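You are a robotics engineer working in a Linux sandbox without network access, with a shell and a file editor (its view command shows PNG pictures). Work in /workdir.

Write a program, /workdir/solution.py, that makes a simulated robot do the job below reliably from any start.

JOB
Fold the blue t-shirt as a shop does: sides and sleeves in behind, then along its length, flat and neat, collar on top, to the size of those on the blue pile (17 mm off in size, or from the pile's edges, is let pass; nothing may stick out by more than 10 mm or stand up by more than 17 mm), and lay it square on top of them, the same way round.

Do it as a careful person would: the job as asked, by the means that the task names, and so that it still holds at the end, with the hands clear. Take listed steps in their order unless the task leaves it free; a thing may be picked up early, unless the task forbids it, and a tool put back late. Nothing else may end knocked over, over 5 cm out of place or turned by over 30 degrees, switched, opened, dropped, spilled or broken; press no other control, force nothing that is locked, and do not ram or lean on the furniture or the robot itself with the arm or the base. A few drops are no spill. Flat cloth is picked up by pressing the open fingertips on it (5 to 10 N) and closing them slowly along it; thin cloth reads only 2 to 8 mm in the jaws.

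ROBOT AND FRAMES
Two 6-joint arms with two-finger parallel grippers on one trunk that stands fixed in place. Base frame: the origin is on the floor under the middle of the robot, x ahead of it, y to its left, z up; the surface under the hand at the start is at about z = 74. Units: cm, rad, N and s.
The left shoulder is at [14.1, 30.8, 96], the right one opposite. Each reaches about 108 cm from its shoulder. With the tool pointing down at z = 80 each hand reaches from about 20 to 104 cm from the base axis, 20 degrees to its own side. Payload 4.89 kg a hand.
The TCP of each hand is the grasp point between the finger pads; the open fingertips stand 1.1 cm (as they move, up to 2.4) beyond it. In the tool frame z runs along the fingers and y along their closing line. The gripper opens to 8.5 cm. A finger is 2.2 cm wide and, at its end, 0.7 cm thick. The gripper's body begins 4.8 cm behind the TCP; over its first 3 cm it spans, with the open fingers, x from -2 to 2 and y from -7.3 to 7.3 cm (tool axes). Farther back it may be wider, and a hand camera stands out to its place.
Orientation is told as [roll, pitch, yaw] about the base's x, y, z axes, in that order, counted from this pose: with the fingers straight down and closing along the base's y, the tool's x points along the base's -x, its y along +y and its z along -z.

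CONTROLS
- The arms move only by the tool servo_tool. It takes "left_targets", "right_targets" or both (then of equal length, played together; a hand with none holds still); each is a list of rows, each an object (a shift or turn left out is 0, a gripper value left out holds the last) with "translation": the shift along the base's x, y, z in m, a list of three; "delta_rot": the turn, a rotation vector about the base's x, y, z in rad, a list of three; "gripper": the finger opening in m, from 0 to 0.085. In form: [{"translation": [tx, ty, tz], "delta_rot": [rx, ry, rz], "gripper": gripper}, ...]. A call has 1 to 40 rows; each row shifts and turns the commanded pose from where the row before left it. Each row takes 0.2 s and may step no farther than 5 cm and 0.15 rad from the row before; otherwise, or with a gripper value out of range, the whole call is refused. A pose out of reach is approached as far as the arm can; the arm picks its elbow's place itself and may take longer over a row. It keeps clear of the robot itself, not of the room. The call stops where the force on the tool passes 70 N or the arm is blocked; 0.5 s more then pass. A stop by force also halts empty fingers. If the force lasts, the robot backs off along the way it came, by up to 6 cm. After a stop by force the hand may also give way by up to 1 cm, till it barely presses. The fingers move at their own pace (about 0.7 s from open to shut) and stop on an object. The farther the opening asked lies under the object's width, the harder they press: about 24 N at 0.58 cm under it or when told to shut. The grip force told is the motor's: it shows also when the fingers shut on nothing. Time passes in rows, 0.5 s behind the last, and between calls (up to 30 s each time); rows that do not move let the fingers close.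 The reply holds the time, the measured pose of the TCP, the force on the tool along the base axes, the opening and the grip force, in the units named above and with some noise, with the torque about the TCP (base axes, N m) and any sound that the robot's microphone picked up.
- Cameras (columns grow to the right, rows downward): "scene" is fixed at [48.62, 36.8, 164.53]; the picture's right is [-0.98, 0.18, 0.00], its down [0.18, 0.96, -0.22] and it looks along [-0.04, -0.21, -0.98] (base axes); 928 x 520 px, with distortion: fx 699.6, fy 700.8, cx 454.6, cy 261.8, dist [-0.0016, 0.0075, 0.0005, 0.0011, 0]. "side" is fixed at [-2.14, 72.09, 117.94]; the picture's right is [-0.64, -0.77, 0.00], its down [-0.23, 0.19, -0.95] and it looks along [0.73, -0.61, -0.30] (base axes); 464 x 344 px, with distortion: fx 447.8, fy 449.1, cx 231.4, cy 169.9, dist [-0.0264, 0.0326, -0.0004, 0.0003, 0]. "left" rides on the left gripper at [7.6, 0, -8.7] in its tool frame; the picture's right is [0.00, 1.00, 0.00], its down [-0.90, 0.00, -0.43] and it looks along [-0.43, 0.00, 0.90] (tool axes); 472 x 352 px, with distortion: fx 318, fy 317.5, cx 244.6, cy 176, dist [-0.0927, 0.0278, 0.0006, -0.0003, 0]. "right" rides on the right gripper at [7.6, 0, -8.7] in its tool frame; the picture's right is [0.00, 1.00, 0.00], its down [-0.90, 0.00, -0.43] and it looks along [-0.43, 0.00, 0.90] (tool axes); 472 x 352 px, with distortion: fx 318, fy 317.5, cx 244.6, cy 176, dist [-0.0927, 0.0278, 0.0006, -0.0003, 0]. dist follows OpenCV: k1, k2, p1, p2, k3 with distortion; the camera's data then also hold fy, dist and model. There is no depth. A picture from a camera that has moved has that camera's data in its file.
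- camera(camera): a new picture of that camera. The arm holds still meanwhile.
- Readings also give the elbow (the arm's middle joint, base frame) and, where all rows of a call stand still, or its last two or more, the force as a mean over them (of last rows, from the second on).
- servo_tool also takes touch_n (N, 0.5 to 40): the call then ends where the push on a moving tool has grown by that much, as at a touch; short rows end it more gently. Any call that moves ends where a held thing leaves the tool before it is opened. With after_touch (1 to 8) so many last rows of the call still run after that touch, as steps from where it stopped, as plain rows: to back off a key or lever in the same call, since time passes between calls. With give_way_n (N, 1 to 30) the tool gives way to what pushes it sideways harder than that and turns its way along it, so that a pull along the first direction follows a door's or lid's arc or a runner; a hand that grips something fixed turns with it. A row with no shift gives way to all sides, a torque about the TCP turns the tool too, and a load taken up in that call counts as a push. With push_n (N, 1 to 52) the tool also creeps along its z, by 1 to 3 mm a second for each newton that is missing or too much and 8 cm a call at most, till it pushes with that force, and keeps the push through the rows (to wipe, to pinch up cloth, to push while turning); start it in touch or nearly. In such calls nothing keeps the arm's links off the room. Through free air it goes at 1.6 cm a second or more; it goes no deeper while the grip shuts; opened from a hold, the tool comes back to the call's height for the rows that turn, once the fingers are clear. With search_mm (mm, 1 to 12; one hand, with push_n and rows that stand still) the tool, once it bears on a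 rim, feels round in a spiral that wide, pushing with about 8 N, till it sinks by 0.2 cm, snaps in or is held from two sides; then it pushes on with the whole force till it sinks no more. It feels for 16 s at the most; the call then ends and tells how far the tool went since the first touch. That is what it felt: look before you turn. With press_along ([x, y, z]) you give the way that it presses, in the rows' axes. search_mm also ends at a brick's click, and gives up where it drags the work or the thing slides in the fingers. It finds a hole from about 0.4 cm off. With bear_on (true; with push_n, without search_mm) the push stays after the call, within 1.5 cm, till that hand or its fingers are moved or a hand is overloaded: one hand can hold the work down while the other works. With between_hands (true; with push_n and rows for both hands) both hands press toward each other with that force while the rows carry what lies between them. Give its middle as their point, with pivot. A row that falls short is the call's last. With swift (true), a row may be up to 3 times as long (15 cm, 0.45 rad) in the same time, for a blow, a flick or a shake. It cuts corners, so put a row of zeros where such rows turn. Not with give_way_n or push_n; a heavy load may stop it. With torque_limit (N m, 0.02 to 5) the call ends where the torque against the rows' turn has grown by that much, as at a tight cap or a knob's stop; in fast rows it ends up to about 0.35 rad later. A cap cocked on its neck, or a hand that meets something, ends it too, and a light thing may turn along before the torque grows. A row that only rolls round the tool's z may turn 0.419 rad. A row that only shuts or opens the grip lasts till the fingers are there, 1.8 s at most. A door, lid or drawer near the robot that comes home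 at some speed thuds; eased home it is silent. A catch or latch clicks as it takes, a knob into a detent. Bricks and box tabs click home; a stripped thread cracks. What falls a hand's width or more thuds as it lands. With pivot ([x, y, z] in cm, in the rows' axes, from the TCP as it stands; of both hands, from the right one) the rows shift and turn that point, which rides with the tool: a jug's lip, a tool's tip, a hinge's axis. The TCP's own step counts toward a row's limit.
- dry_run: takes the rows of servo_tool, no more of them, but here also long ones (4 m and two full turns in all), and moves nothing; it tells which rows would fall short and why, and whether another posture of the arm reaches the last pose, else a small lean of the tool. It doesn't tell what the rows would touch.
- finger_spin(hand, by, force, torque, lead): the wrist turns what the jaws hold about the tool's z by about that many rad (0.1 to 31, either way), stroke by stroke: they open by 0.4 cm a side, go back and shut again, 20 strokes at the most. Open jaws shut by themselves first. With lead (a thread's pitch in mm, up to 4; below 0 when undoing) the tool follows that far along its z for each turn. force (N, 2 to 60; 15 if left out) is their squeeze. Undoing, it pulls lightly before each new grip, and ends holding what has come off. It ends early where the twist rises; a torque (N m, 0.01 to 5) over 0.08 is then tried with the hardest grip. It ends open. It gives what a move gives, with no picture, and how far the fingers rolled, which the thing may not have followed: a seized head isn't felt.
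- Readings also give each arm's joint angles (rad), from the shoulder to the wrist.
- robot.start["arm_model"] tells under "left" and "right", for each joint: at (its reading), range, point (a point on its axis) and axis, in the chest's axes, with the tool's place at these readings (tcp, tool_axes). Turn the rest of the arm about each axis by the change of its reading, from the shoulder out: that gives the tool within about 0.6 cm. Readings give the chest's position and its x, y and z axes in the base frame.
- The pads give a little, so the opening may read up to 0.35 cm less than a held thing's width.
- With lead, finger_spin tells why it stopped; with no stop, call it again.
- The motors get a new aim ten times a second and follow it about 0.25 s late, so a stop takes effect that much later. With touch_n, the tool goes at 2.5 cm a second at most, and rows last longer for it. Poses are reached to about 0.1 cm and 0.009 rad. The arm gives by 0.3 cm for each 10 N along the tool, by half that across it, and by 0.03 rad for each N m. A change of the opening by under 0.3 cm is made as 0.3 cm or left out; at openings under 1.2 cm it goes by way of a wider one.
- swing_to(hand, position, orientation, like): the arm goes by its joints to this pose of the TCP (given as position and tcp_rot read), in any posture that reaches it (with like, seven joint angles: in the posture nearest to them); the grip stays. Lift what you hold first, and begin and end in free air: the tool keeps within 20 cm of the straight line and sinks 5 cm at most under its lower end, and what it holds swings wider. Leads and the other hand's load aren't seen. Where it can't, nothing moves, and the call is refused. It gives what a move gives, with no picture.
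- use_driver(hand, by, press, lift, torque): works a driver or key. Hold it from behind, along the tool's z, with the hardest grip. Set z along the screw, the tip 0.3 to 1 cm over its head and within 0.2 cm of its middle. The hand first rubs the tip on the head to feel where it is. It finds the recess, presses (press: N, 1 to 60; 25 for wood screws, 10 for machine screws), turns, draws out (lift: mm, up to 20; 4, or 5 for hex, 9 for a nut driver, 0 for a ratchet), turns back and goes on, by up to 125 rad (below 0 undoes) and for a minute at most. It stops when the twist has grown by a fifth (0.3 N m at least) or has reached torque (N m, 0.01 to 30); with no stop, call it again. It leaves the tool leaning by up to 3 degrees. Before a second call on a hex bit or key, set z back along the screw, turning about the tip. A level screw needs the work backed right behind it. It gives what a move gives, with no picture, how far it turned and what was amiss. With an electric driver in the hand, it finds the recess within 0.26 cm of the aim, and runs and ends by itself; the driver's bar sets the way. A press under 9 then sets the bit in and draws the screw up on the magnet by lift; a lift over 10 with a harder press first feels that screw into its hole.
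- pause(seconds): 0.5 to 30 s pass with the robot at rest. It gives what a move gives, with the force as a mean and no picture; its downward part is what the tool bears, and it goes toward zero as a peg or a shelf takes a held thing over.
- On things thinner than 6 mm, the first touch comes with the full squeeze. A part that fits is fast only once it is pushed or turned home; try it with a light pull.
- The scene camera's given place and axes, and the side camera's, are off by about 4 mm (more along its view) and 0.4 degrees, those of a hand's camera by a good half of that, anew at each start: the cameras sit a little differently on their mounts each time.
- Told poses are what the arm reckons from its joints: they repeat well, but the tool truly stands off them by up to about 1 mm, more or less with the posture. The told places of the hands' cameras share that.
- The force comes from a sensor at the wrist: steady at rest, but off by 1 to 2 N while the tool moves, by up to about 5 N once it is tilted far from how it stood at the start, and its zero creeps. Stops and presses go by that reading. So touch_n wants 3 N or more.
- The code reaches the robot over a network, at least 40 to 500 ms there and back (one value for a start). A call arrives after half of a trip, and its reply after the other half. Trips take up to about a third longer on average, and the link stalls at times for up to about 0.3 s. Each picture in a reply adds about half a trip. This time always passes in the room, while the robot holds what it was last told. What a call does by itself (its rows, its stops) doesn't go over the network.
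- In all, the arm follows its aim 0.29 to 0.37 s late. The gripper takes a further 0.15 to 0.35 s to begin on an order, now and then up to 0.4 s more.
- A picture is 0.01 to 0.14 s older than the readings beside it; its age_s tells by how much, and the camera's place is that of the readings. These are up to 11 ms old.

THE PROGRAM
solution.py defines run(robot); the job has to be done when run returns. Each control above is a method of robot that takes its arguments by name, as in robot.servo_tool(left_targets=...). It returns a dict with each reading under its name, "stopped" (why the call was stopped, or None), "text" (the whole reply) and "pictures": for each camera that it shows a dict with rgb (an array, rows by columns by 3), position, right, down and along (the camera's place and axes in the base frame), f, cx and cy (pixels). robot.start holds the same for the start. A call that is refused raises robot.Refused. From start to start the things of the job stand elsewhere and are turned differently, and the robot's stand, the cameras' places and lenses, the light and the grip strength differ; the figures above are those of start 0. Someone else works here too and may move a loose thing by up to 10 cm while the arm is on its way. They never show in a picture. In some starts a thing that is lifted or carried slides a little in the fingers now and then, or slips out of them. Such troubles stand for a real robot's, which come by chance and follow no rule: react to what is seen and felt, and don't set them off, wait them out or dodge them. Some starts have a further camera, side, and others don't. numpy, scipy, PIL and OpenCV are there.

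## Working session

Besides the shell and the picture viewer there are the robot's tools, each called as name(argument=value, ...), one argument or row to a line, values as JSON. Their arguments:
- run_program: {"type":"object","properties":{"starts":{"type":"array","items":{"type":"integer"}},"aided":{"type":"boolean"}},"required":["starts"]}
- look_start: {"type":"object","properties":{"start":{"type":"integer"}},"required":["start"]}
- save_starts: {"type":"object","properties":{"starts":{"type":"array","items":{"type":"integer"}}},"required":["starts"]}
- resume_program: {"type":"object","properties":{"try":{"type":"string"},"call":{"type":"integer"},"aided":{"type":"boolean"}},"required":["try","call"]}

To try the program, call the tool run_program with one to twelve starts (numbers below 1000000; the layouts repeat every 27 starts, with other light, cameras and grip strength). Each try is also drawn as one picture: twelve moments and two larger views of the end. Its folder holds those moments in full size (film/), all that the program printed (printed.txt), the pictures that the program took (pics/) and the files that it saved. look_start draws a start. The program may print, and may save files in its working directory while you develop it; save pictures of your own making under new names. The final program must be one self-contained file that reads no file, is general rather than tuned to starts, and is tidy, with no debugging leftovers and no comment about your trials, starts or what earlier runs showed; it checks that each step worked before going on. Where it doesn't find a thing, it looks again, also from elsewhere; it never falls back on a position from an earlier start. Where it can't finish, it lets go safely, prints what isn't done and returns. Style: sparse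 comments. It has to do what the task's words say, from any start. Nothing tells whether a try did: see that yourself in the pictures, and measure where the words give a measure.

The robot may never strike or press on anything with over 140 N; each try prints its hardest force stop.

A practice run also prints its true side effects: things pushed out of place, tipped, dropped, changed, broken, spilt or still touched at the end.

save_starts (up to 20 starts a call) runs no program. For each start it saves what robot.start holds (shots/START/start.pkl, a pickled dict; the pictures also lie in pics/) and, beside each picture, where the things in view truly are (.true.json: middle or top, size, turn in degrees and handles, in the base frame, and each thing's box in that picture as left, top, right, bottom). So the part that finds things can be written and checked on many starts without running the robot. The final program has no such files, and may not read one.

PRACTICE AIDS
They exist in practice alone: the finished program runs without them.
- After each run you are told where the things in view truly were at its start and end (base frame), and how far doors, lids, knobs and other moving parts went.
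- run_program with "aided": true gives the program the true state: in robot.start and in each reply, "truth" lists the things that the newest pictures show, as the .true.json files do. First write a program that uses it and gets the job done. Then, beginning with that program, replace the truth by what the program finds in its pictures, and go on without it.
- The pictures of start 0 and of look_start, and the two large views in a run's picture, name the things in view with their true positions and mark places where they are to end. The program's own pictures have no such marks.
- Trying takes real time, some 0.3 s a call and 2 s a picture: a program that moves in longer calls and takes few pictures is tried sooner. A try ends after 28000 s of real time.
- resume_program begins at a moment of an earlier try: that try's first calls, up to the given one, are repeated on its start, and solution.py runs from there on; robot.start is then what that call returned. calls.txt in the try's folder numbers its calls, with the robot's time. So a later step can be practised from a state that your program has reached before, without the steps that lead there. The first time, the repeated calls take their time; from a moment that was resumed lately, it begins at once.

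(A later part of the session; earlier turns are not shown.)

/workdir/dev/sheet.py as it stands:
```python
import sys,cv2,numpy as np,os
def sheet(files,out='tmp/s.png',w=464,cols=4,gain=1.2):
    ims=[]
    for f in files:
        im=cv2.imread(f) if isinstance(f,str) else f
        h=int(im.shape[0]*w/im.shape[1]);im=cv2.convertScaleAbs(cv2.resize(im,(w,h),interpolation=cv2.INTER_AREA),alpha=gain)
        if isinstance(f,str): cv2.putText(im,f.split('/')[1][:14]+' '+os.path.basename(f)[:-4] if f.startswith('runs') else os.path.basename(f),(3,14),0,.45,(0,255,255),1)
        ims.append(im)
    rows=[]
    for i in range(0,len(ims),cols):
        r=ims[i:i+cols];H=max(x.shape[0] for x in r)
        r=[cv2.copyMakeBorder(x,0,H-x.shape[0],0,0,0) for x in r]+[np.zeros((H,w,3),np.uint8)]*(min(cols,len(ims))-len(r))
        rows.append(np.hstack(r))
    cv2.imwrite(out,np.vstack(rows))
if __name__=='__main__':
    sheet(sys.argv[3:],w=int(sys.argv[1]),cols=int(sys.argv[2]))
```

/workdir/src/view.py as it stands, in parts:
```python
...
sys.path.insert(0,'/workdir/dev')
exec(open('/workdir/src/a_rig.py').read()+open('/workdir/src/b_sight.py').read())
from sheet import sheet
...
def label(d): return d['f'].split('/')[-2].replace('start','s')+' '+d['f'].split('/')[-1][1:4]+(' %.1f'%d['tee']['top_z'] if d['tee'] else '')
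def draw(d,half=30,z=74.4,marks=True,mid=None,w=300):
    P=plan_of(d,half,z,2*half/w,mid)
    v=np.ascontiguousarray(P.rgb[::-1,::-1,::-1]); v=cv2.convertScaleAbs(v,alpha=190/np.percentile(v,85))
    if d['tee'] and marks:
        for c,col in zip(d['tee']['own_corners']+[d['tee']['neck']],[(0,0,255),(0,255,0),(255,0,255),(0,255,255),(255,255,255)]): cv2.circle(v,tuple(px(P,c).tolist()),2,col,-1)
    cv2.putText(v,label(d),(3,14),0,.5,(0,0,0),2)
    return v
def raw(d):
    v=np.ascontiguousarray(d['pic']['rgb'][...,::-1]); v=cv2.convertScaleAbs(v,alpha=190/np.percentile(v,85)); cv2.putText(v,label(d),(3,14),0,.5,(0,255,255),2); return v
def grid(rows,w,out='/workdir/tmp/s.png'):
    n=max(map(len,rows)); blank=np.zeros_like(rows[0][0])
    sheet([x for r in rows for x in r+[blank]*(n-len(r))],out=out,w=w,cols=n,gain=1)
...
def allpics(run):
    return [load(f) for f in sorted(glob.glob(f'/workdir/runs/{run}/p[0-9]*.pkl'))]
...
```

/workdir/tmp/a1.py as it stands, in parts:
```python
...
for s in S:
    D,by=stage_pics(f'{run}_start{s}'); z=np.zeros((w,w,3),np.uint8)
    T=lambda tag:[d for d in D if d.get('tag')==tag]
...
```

View /workdir/tmp/s1.png

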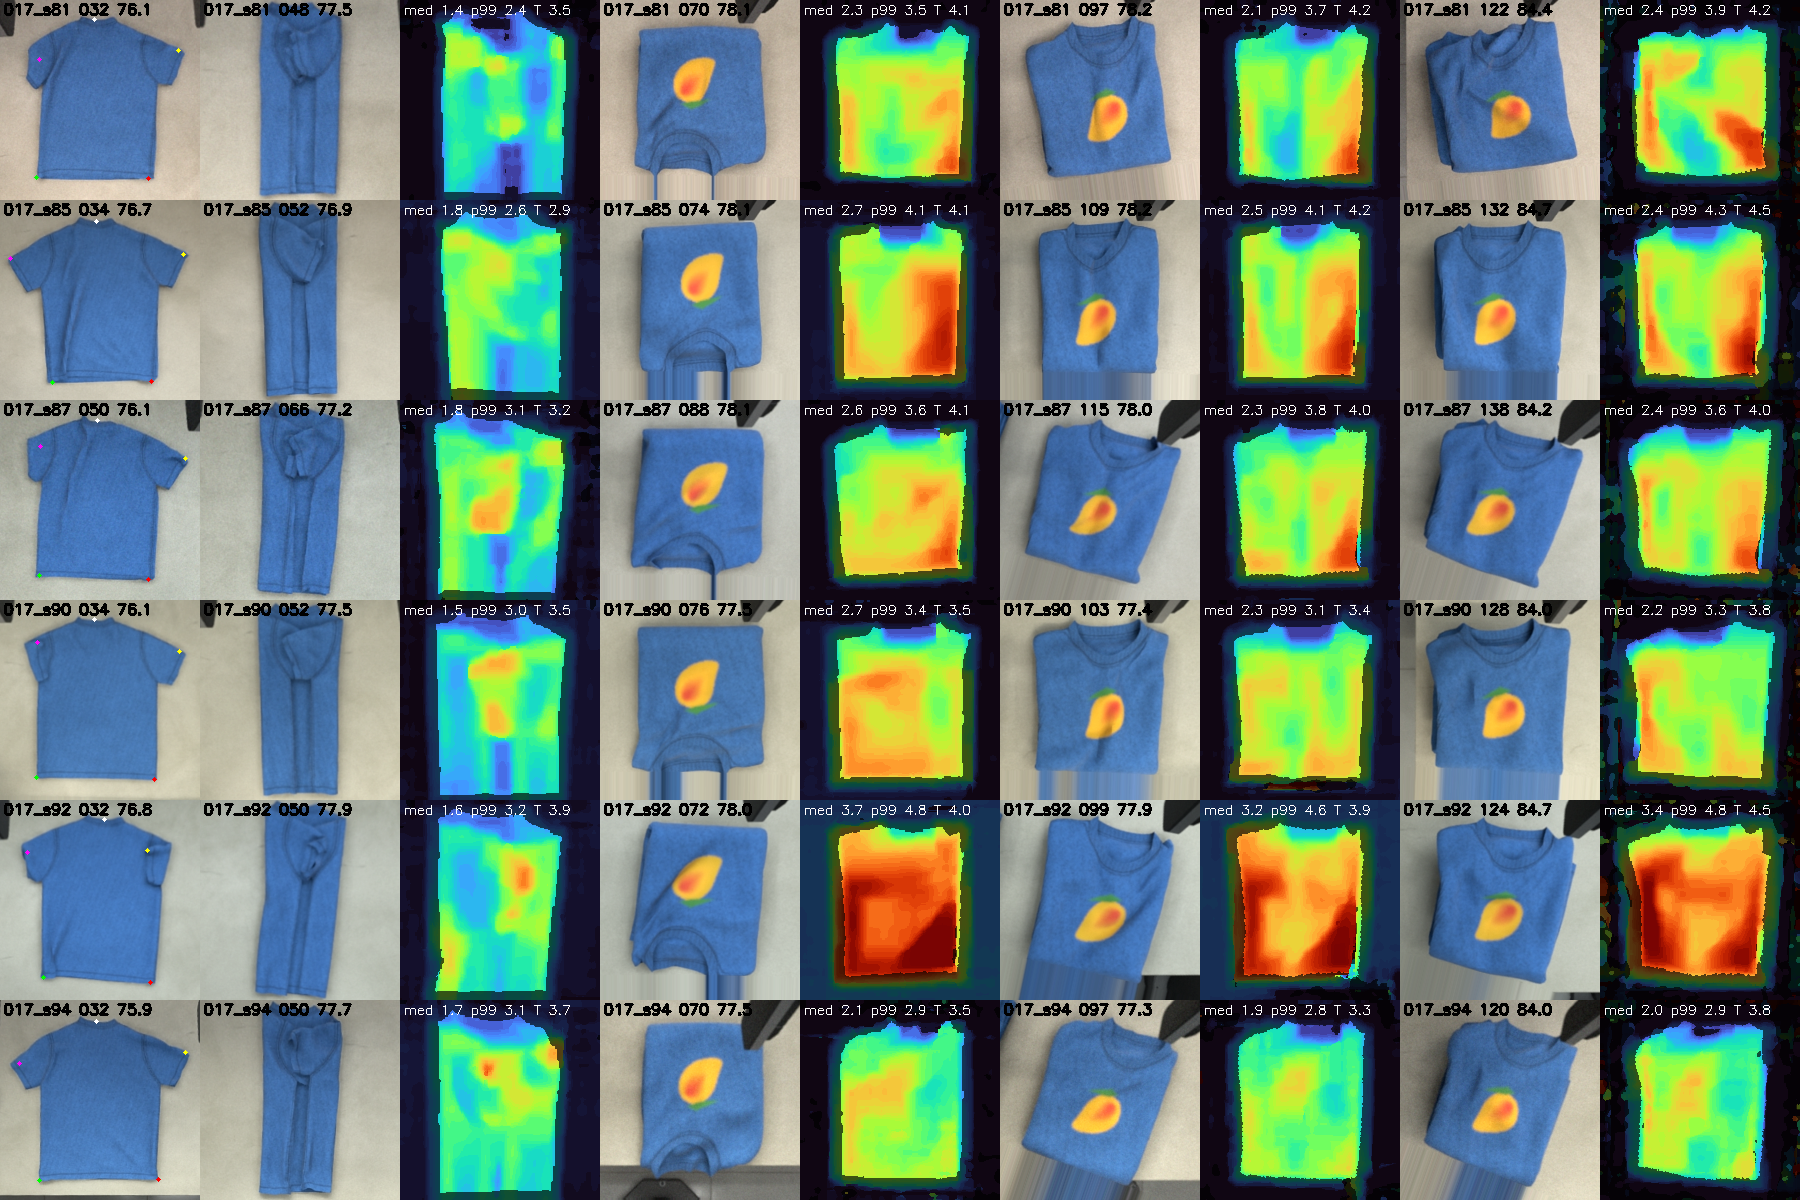

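View /workdir/tmp/s2.png

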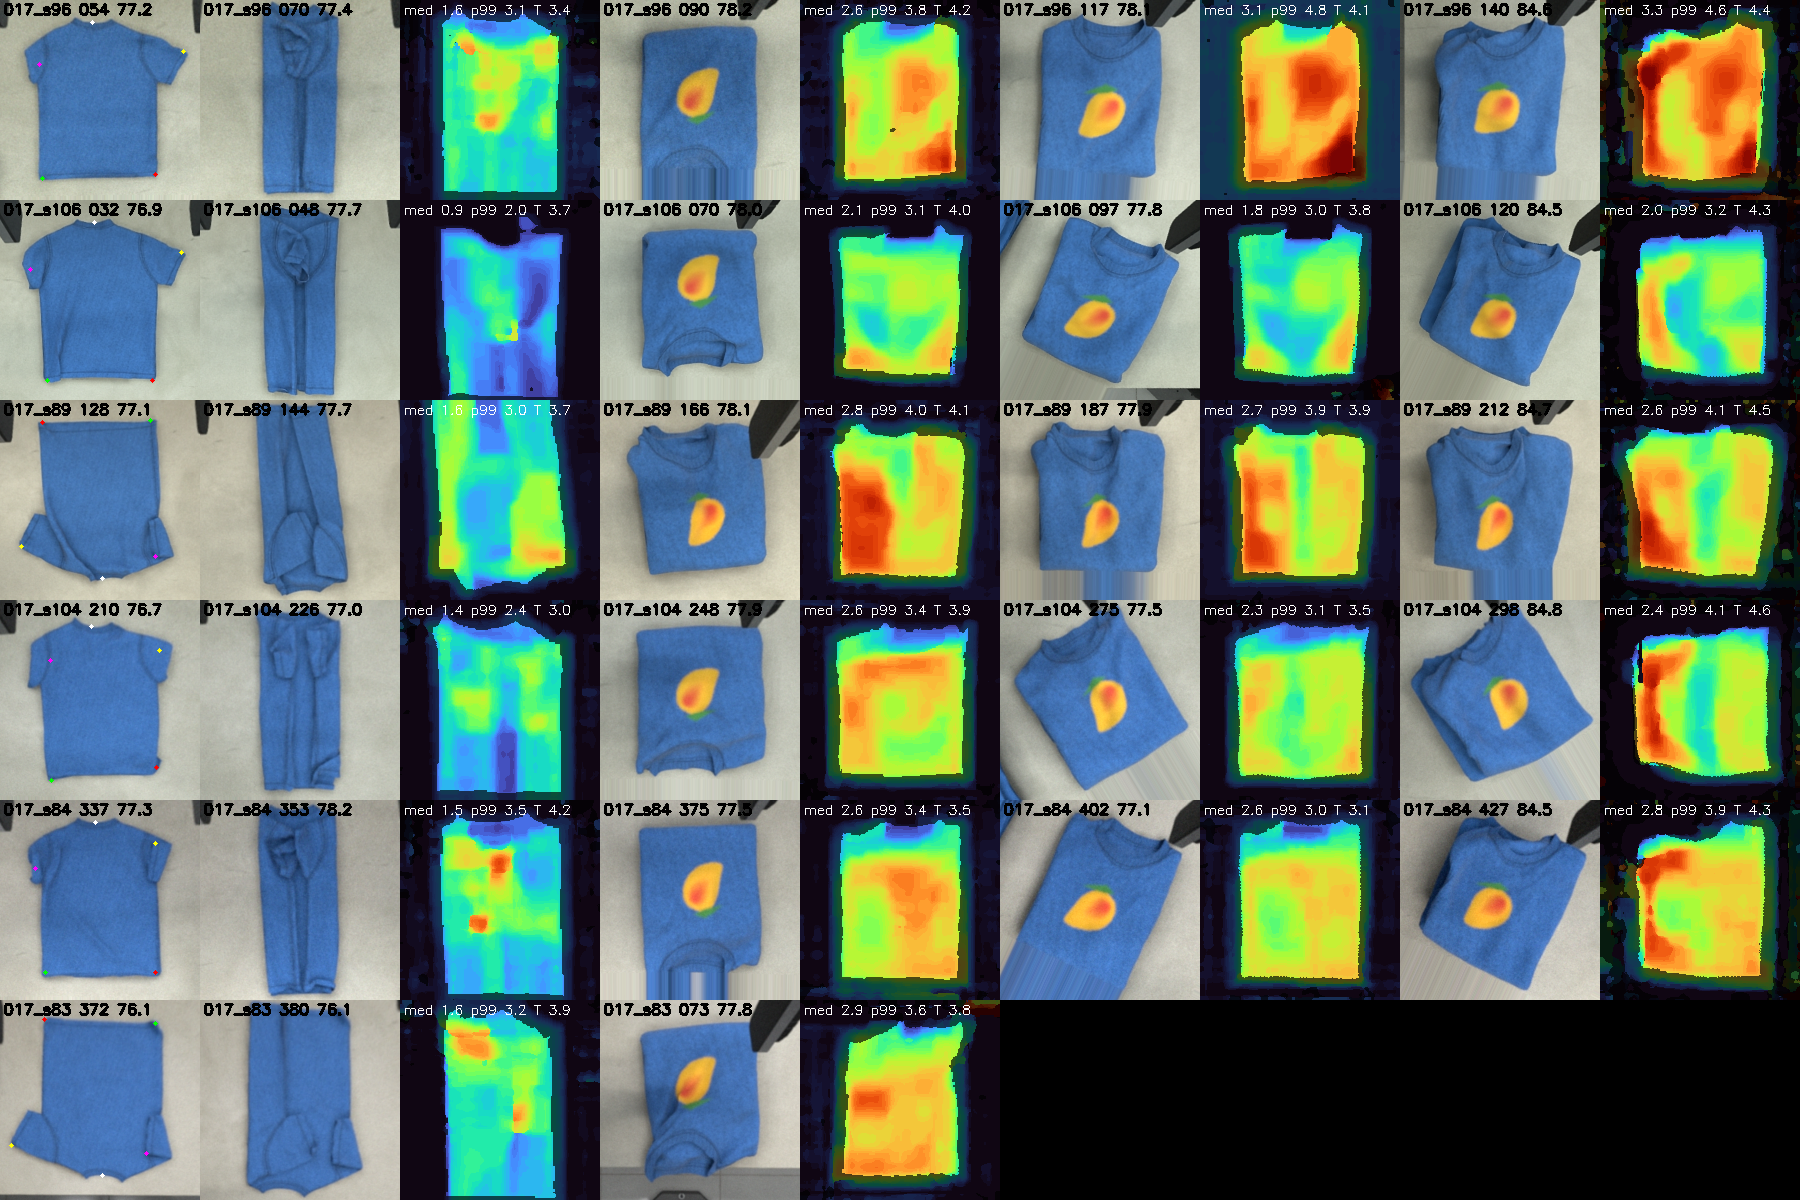

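```bash
cd /workdir; grep -v "^\[....\] #" runs/017_start84/log.txt | grep -v -E "survey|changed|relief|\] pile|kept|slide|edge, spot|flat|spread|span" | cut -c1-170 | tail -n +20;  echo; grep -v "^\[....\] #" runs/017_start83/log.txt | grep -v -E "survey|changed|relief|\] pile|kept|edge, spot|flat" | cut -c1-150
```

```text
[3098] trouble the shirt slipped from the fingers or the arm was stopped
[3383] trouble the shirt slipped from the fingers or the arm was stopped
[5732] beyond 1 [7.96, 10.09]
[5817] beyond 1 [-0.96, -0.82]
[5817] first crease -0.01 -0.73
[5817] beyond -1 [7.5, 9.35]
[5912] beyond -1 [-0.82, -0.56]
[5927] strip [55.61, -0.49] 2.38 17.33 43.35
[6071] package [40.59, -1.03] -176.72 17.45 23.03 [0.31, -2.53] 0.94 0.11
[6071] off stage -41.64 11.92 2.67 26.34
[6171] package [43.19, 14.49] -21.79 17.69 23.11 [0.36, -2.44] 0.94 0.2
[6171] off stage -26.28 7.98 -0.04 26.46
[6247] package [46.6, 41.72] -24.48 17.75 23.19 [0.35, -2.52] 0.94 0.18
[6248] off stage -0.03 0.11 0.01 26.47
[6388] on pile [-0.29, 0.36] -0.38 18.77 22.61 [0.26, 0.2] 0.71

[  27] layout 2 {'FIRST': -1}
[  33] spread 0 326.16 [] 0 None 17.19
[ 378] span 27.55 1 False
[ 524] spread 1 1184.64 [0.94, 0.83, 0.79] 0.94 None 6.15
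[ 696] span 27.72 -1 True
[ 813] spread 2 1369.4 [0.94, 0.82, 0.74] 0.94 None 3.55
[ 813] beyond -1 [7.06, 13.85]
[ 938] beyond -1 [0.28, 1.07]
[ 938] first crease -0.02 -0.05
[ 938] beyond 1 [7.57, 12.62]
[1086] beyond 1 [-1.13, -1.28]
[1104] strip [79.27, -1.39] 0.86 15.81 43.49
[1287] package [64.3, -1.3] -176.45 16.46 22.38 [-1.08, -3.01] 0.89 0.92
[1287] again: the folded shirt isn't of the pile's size and shape
[1290] spread 0 362.04 [] 0 [67.43, -0.24] -1.22
[1290] slide right -0.0 [64.79, -1.13] [77.35, -0.0] 0.0
[1389] spread 1 368.92 [] 0 [80.38, 0.29] 11.75
[1564] spread 2 371.6 [] 0 [80.85, -0.48] 11.42
[1799] trouble the shirt slipped from the fingers or the arm was stopped
[1815] spread 3 367.88 [] 0 [76.49, 2.7] 7.75
[1932] span 28.69 1 False
[1998] spread 4 901.4 [0.85, 0.8, 0.8] 0.85 None 12.95
[2119] span 30.41 -1 True
[2202] spread 5 1115.92 [0.84, 0.81, 0.81] 0.81 None 1.15
[2294] span 35.99 1 False
[2361] spread 6 1286.64 [0.9, 0.82, 0.79] 0.9 None 2.35
[2466] trouble the shirt slipped from the fingers or the arm was stopped
[2479] again: the arms can't get to their place
[2501] spread 0 1220.36 [0.81, 0.77, 0.73] 0.81 None 3.39
[2589] span 30.42 1 True
[2652] spread 1 1130.16 [0.86, 0.75, 0.71] 0.86 None 6.35
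[2792] span 22.21 1 False
[2981] spread 2 1098.44 [0.79, 0.79, 0.73] 0.79 [83.56, 6.36] 2.55
[3124] span 27.56 1 False
[3250] spread 3 1110.8 [0.92, 0.86, 0.84] 0.92 None 7.35
[3443] span 28.57 1 True
[3549] spread 4 1163.52 [0.93, 0.89, 0.84] 0.93 None 7.15
[3646] span 27.62 1 True
[3717] spread 5 1118.32 [0.93, 0.88, 0.84] 0.93 None 7.95
[3802] span 28.28 1 True
[3868] spread 6 1146.2 [0.95, 0.89, 0.85] 0.95 None 5.75
[4008] span 45.43 1 False
[4066] spread 7 1013.36 [0.94, 0.86, 0.85] 0.94 None 15.55
[4176] span 28.23 -1 True
[4303] spread 8 1340.48 [0.95, 0.85, 0.75] 0.95 [79.48, -3.51] -1.25
[4303] slide left -0.01 [73.43, -2.99] [79.0, 1.26] 0.0
[4343] spread 9 1233.88 [0.94, 0.85, 0.78] 0.94 [83.68, -0.66] 2.8
[4465] span 30.15 1 True
[4532] spread 10 1363.16 [0.94, 0.79, 0.74] 0.94 None 4.95
[4532] beyond -1 [7.42, 14.14]
[4637] beyond -1 [-0.91, -0.99]
[4637] first crease 0.01 0.95
[4637] beyond 1 [6.89, 10.18]
[4648] again: the arms can't get to their place
[4655] spread 0 969.44 [0.83, 0.82, 0.81] 0.83 None 4.93
[4791] span 30.44 -1 True
[4912] spread 1 996.36 [0.87, 0.8, 0.77] 0.87 None 2.15
[5003] span 36.78 1 False
[5060] spread 2 1379.8 [0.94, 0.78, 0.73] 0.94 None 1.75
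[5173] trouble the shirt slipped from the fingers or the arm was stopped
[5179] spread 3 1071.48 [0.78, 0.76, 0.74] 0.78 None 3.55
[5284] span 47.15 1 False
[5335] spread 4 1047.4 [0.72] 0.72 None 13.75
[5400] spread 5 1046.64 [0.79, 0.74] 0.79 None 13.47
[5498] spread 6 1046.56 [0.77, 0.74] 0.77 None 13.11
[5586] spread 7 1045.08 [0.76, 0.74] 0.76 None 13.1
[5728] span 31.26 1 False
[5787] spread 8 1177.16 [0.89, 0.86, 0.84] 0.86 [87.03, -3.28] 3.55
[5858] span 28.45 -1 True
[5945] spread 9 1398.6 [0.93, 0.79, 0.78] 0.93 None -0.05
[5945] slide left -0.01 [74.67, -1.86] [80.42, 2.13] 0.0
[5983] spread 10 1341.0 [0.92, 0.86, 0.81] 0.92 None 5.22
[6071] span 30.01 1 False
[6126] spread 11 1383.08 [0.94, 0.83, 0.81] 0.94 None 4.15
[6126] beyond -1 [7.95, 15.45]
[6223] beyond -1 [-1.1, -1.39]
[6223] first crease 0.01 1.27
[6223] beyond 1 [6.34, 7.81]
[6307] again: the shirt slipped from the fingers or the arm was stopped
```

```bash
cd /workdir; cat > tmp/a4.py <<'E'
import sys; sys.path.insert(0,'/workdir/src')
from view import *
run=sys.argv[1]; S=list(map(int,sys.argv[2:])); rows=[]; w=380
def crop(d,flip=True):
    v=raw(d); m=((v[...,0].astype(int)-v[...,2])>50); m=ndi.binary_opening(m,iterations=2); l,n=ndi.label(m)
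    k=np.bincount(l.ravel())[1:].argmax()+1; ys,xs=np.nonzero(l==k); c=np.array([(xs.min()+xs.max())/2,(ys.min()+ys.max())/2]); h=max(np.ptp(xs),np.ptp(ys))*.55
    s=w/(2*h)*(-1 if flip else 1); M=np.array([[s,0,w/2-s*c[0]],[0,s,w/2-s*c[1]]])
    v=cv2.warpAffine(v,M,(w,w),flags=cv2.INTER_CUBIC); v=cv2.convertScaleAbs(v,alpha=170/np.median(v[w//3:2*w//3,w//3:2*w//3,0])); cv2.putText(v,label(d),(3,14),0,.5,(0,255,255),2); return v
def upside(d): return d['pic']['down'][2]>0
for s in S:
    D=allpics(f'{run}_start{s}'); T=lambda t:[d for d in D if d.get('tag')==t]
    rows.append([draw(T('line_up')[-3],14,75.5,w=w,marks=False),draw(T('check')[-5] if len(T('check'))>4 else T('check')[0],14,81.7,w=w,marks=False)]+[crop(d,upside(d)) for d in T('side')[-3:]])
grid(rows,w,'/workdir/tmp/s1.png')
E
python3 tmp/a4.py 017 81 90 94 104 84
```

```text
(no output)
```

View /workdir/tmp/s1.png

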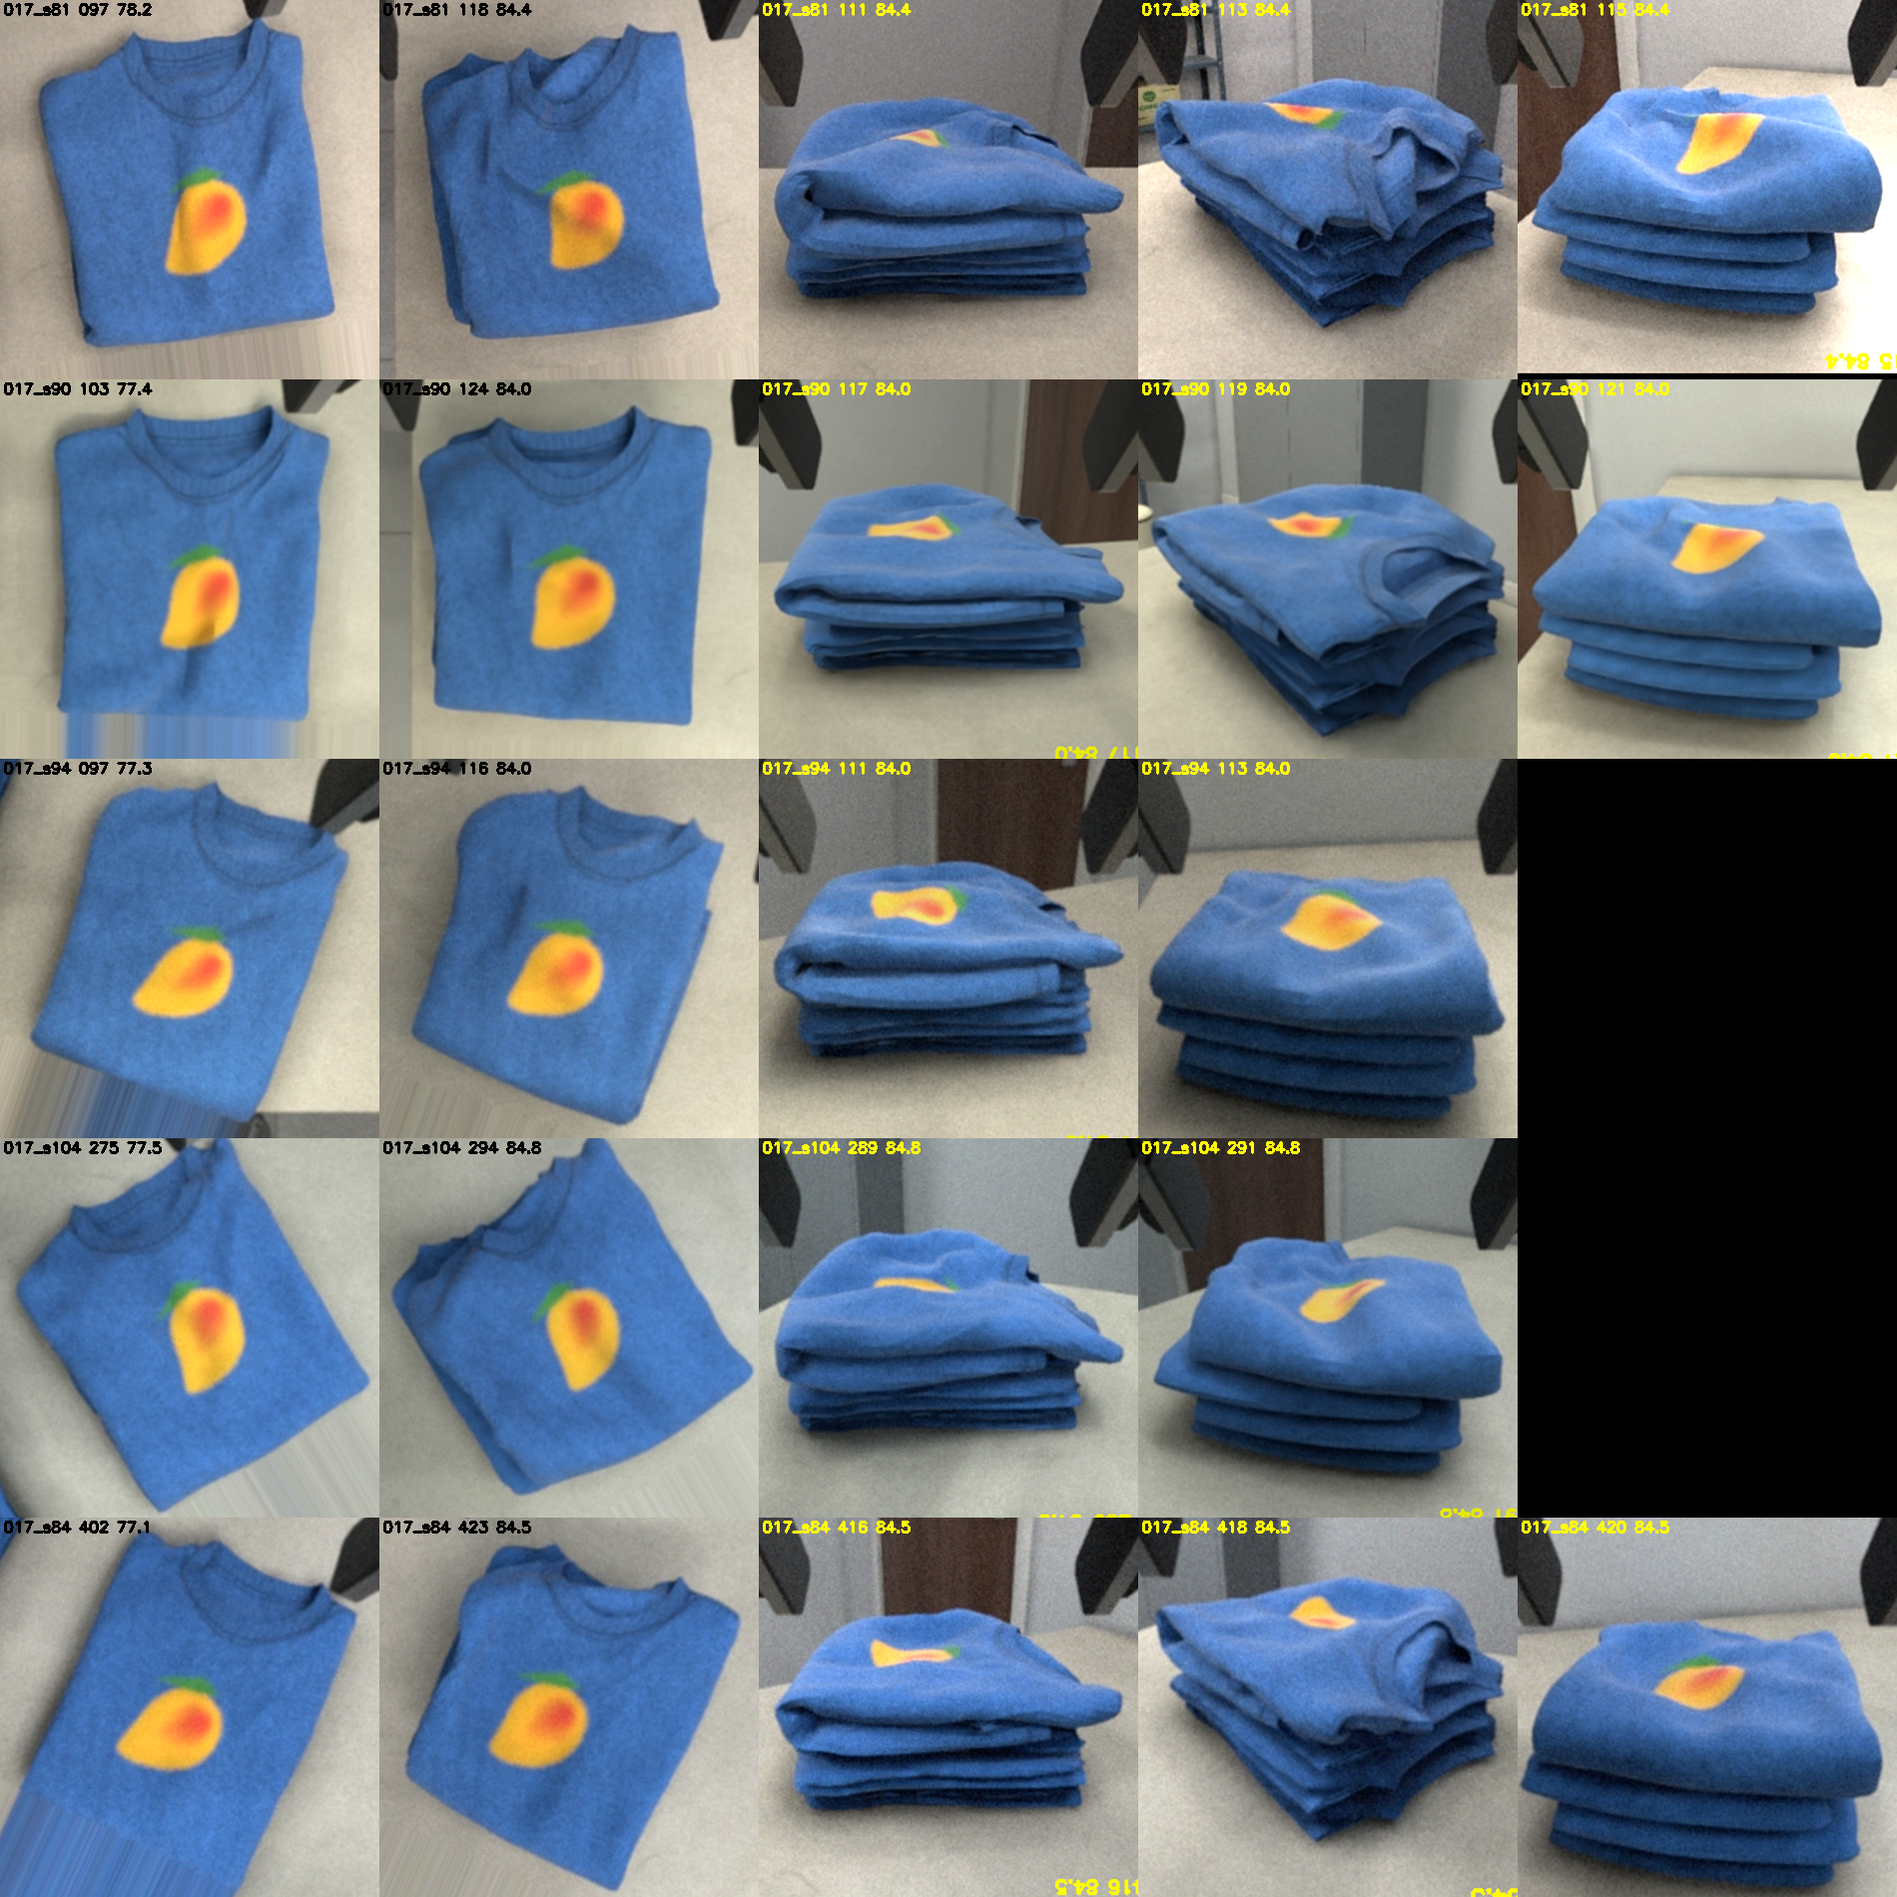

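```bash
cd /workdir; python3 tmp/a4.py 017 85 87 92 96 106 89; python3 - <<'E'
import cv2
v=cv2.imread('/workdir/tmp/s1.png'); cv2.imwrite('/workdir/tmp/s1.png',cv2.resize(v,None,fx=.8,fy=.8,interpolation=cv2.INTER_AREA))
E
tail -22 runs/017_start83/log.txt | cut -c1-330; grep -B14 "again: the arms" runs/017_start83/log.txt | cut -c1-420
```

```text
[6132] #374 pic left ([78.7, -0.3, 74.3], 76.1)
[6132] changed 0.09 2239
[6136] #375 t=976.5 n=3  ('l', [97.26, 14.15, 76.98], 2.81, [-0.4, 0.1, -0.8]) ('r', [67.71, 22.24, 76.95], 2.77, [-1.9, -1.5, 0.4])
[6149] #376 t=978.6 n=7  ('l', [97.18, 13.05, 76.69], 0.33, [-0.1, 0.2, 1.4]) ('r', [67.87, 21.23, 76.78], 0.26, [-2.5, -0.2, 2.6])
[6187] #377 t=982.7 n=17  ('l', [97.15, 0.02, 77.77], 0.33, [0.3, 0.5, -1.1]) ('r', [66.73, -7.57, 77.4], 0.23, [-1.0, -1.6, 0.1])
[6217] #378 t=986.9 n=14  ('l', [97.09, -3.84, 82.59], 3.0, [-0.4, -0.1, -1.5]) ('r', [66.66, -10.67, 82.57], 3.04, [-1.6, -1.0, 0.1])
[6221] #379 t=990.2 n=13  ('l', [69.28, 7.38, 123.02], 8.48, [-0.6, -0.1, 0.6]) ('r', [42.03, -49.29, 112.08], 8.51, [-0.1, -1.9, -0.8])
[6223] #380 pic left ([78.7, -4.4, 74.5], 76.1)
[6223] kept [-0.16, 0.24] 0.05
[6223] beyond -1 [-1.1, -1.39]
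[6223] first crease 0.01 1.27
[6223] beyond 1 [6.34, 7.81]
[6232] #381 t=997.7 n=29  ('l', [68.76, -18.87, 82.75], 2.84, [-0.4, 0.2, 0.0]) ('r', [97.72, -16.45, 82.84], 2.77, [-1.7, -1.5, -0.2])
[6234] #382 pic right ([78.7, -4.4, 74.5], 76.1)
[6234] changed 0.07 2366
[6239] #383 t=999.3 n=4  ('r', [97.62, -16.43, 76.97], 2.77, [-1.7, -0.8, 0.0]) ('l', [68.7, -18.87, 76.84], 2.84, [-0.1, 0.2, 0.6])
[6257] #384 t=1001.5 n=7  ('r', [97.58, -15.31, 76.82], 0.43, [-2.1, -2.7, 5.3]) ('l', [68.73, -17.79, 76.85], 0.26, [-0.3, -0.9, 4.2])
[6281] #385 t=1003.8 n=8  ('r', [97.6, -5.44, 77.68], 0.4, [-1.8, -0.7, -1.0]) ('l', [67.84, -4.13, 77.38], 0.07, [-0.8, -1.5, 1.5])
[6290] #386 t=1004.7 n=1  ('r', [97.59, -5.52, 77.68], 0.4, [-2.4, -0.7, -0.8])
[6307] #387 t=1006.6 n=6  ('r', [97.61, -5.51, 83.68], 3.99, [-1.9, -0.8, -1.4])
[6307] again: the shirt slipped from the fingers or the arm was stopped
[6358] #388 t=1011.4 n=19  ('l', [41.91, 47.96, 112.01], 0.03, [-0.6, 0.1, -0.7]) ('r', [41.91, -47.98, 112.0], 3.99, [-0.1, -1.4, -1.1])
[2361] spread 6 1286.64 [0.9, 0.82, 0.79] 0.9 None 2.35
[2361] flat? 29.33 40.06 [0.86, 0.89, 0.93, 0.92, 0.93, 0.89] [25.17, 22.37] 1286.64
[2369] #136 t=332.6 n=28  ('l', [73.78, -20.66, 82.43], 3.99, [0.4, 0.0, -0.6]) ('r', [97.75, -18.05, 82.47], 3.96, [-1.4, -0.7, 0.2])
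[2370] #137 pic left ([81.4, 1.2, 74.5], 77.3)
[2370] changed 0.02 2377
[2382] #138 t=334.9 n=3  ('l', [73.75, -20.68, 76.69], 3.99, [-0.2, -0.5, 1.4]) ('r', [97.78, -17.97, 76.68], 3.99, [-1.3, -0.9, 2.1])
[2413] #139 t=338.2 n=7  ('l', [73.73, -20.72, 76.81], 0.2, [0.2, 0.8, 3.4]) ('r', [97.74, -17.96, 76.81], 0.2, [-1.5, -0.6, 5.5])
[2430] #140 t=340.0 n=16  ('l', [73.67, -17.34, 93.48], 0.2, [0.0, -0.2, -0.7]) ('r', [94.54, -17.2, 94.21], 0.2, [-0.6, -1.6, 0.0]) left hand out of reach, approached as far as the arm can: row 5 (row 5: the arm would meet the other arm; short by 2.2 cm and 0.087 rad) right hand out of reach, approached as far as the arm can: row 5 (row 5: the arm would meet the other arm; short by 0.8 cm and 0.035 rad)
[2449] #141 t=342.2 n=3  ('l', [65.95, -17.3, 83.7], 0.2, [1.0, -0.4, -0.5]) ('r', [86.89, -17.25, 84.53], 0.2, [-1.3, -0.9, 0.0])
[2466] #142 t=344.2 n=6  ('l', [65.96, -17.33, 89.69], 3.99, [0.5, 0.0, -1.1]) ('r', [86.88, -17.22, 90.52], 3.99, [-1.2, -0.5, -0.8])
[2466] trouble the shirt slipped from the fingers or the arm was stopped
[2473] #143 t=346.0 n=24  ('l', [65.95, -17.09, 90.0], 8.51, [0.0, -0.2, -1.1]) ('r', [86.88, -17.2, 90.52], 8.51, [-1.1, -0.8, -1.0]) left hand out of reach, approached as far as the arm can: row 1 (row 1: the arm would meet the other arm; short by 4.0 cm and 0.035 rad)
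[2476] #144 t=347.1 n=23  ('l', [65.95, -17.09, 89.99], 8.51, [0.3, -0.4, -0.6]) ('r', [86.88, -17.21, 90.51], 8.51, [-1.1, -0.7, -1.0]) left hand out of reach, approached as far as the arm can: row 1 (row 1: the arm would meet the other arm; short by 4.8 cm and 0.035 rad)
[2479] #145 t=348.2 n=23  ('l', [65.95, -17.09, 90.0], 8.51, [0.3, -0.2, -0.9]) ('r', [86.88, -17.21, 90.51], 8.51, [-1.1, -0.5, -0.8]) left hand out of reach, approached as far as the arm can: row 1 (row 1: the arm would meet the other arm; short by 4.8 cm and 0.035 rad)
[2479] again: the arms can't get to their place
--
[4541] changed 0.08 2254
[4553] #260 t=661.7 n=3  ('l', [98.96, 13.88, 76.96], 2.84, [-0.6, -0.8, -0.4]) ('r', [69.18, 21.15, 76.98], 2.81, [-1.1, -0.1, 4.0])
[4580] #261 t=664.5 n=7  ('l', [98.64, 12.75, 76.68], 0.36, [-0.1, -0.5, 1.3]) ('r', [69.07, 20.13, 76.89], 0.2, [-0.8, -1.3, 4.2])
[4608] #262 t=668.0 n=14  ('l', [98.55, 0.88, 77.91], 0.36, [0.0, -0.1, -1.0]) ('r', [68.04, -6.01, 77.46], 0.2, [-1.2, -1.2, -0.1])
[4631] #263 t=672.9 n=14  ('l', [98.37, -3.01, 82.59], 3.04, [-0.4, -0.4, -0.9]) ('r', [67.98, -9.22, 82.75], 3.0, [-1.8, -1.1, -0.7])
[4635] #264 t=676.4 n=14  ('l', [68.88, 8.09, 123.16], 8.51, [-0.6, -0.5, 0.1]) ('r', [42.0, -49.26, 112.02], 8.51, [0.6, -0.9, 0.1])
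[4637] #265 pic left ([79.1, -4.2, 74.6], 77.0)
[4637] kept [0.13, -0.07] 0.05
[4637] beyond -1 [-0.91, -0.99]
[4637] first crease 0.01 0.95
[4637] beyond 1 [6.89, 10.18]
[4645] #266 t=683.1 n=27  ('l', [69.41, -18.27, 91.5], 2.77, [0.0, 0.2, 0.0]) ('r', [98.81, -17.09, 88.42], 2.84, [-2.1, -1.1, -0.1]) left hand out of reach, approached as far as the arm can: row 25 (row 25: the arm would meet the other arm; short by 3.9 cm and 0.035 rad)
[4646] #267 t=684.0 n=3  ('l', [69.43, -18.22, 91.51], 2.77, [0.1, 0.4, -0.1]) ('r', [98.82, -17.0, 88.52], 2.84, [-2.1, -0.8, -0.1]) left hand out of reach, approached as far as the arm can: row 1 (row 1: the arm would meet the other arm; short by 3.9 cm and 0.035 rad)
[4648] #268 t=685.0 n=3  ('l', [69.4, -18.31, 91.4], 2.77, [0.0, 0.2, -0.2]) ('r', [98.92, -17.02, 88.54], 2.84, [-2.4, -1.6, -0.2]) left hand out of reach, approached as far as the arm can: row 1 (row 1: the arm would meet the other arm; short by 3.8 cm and 0.035 rad)
[4648] again: the arms can't get to their place
```

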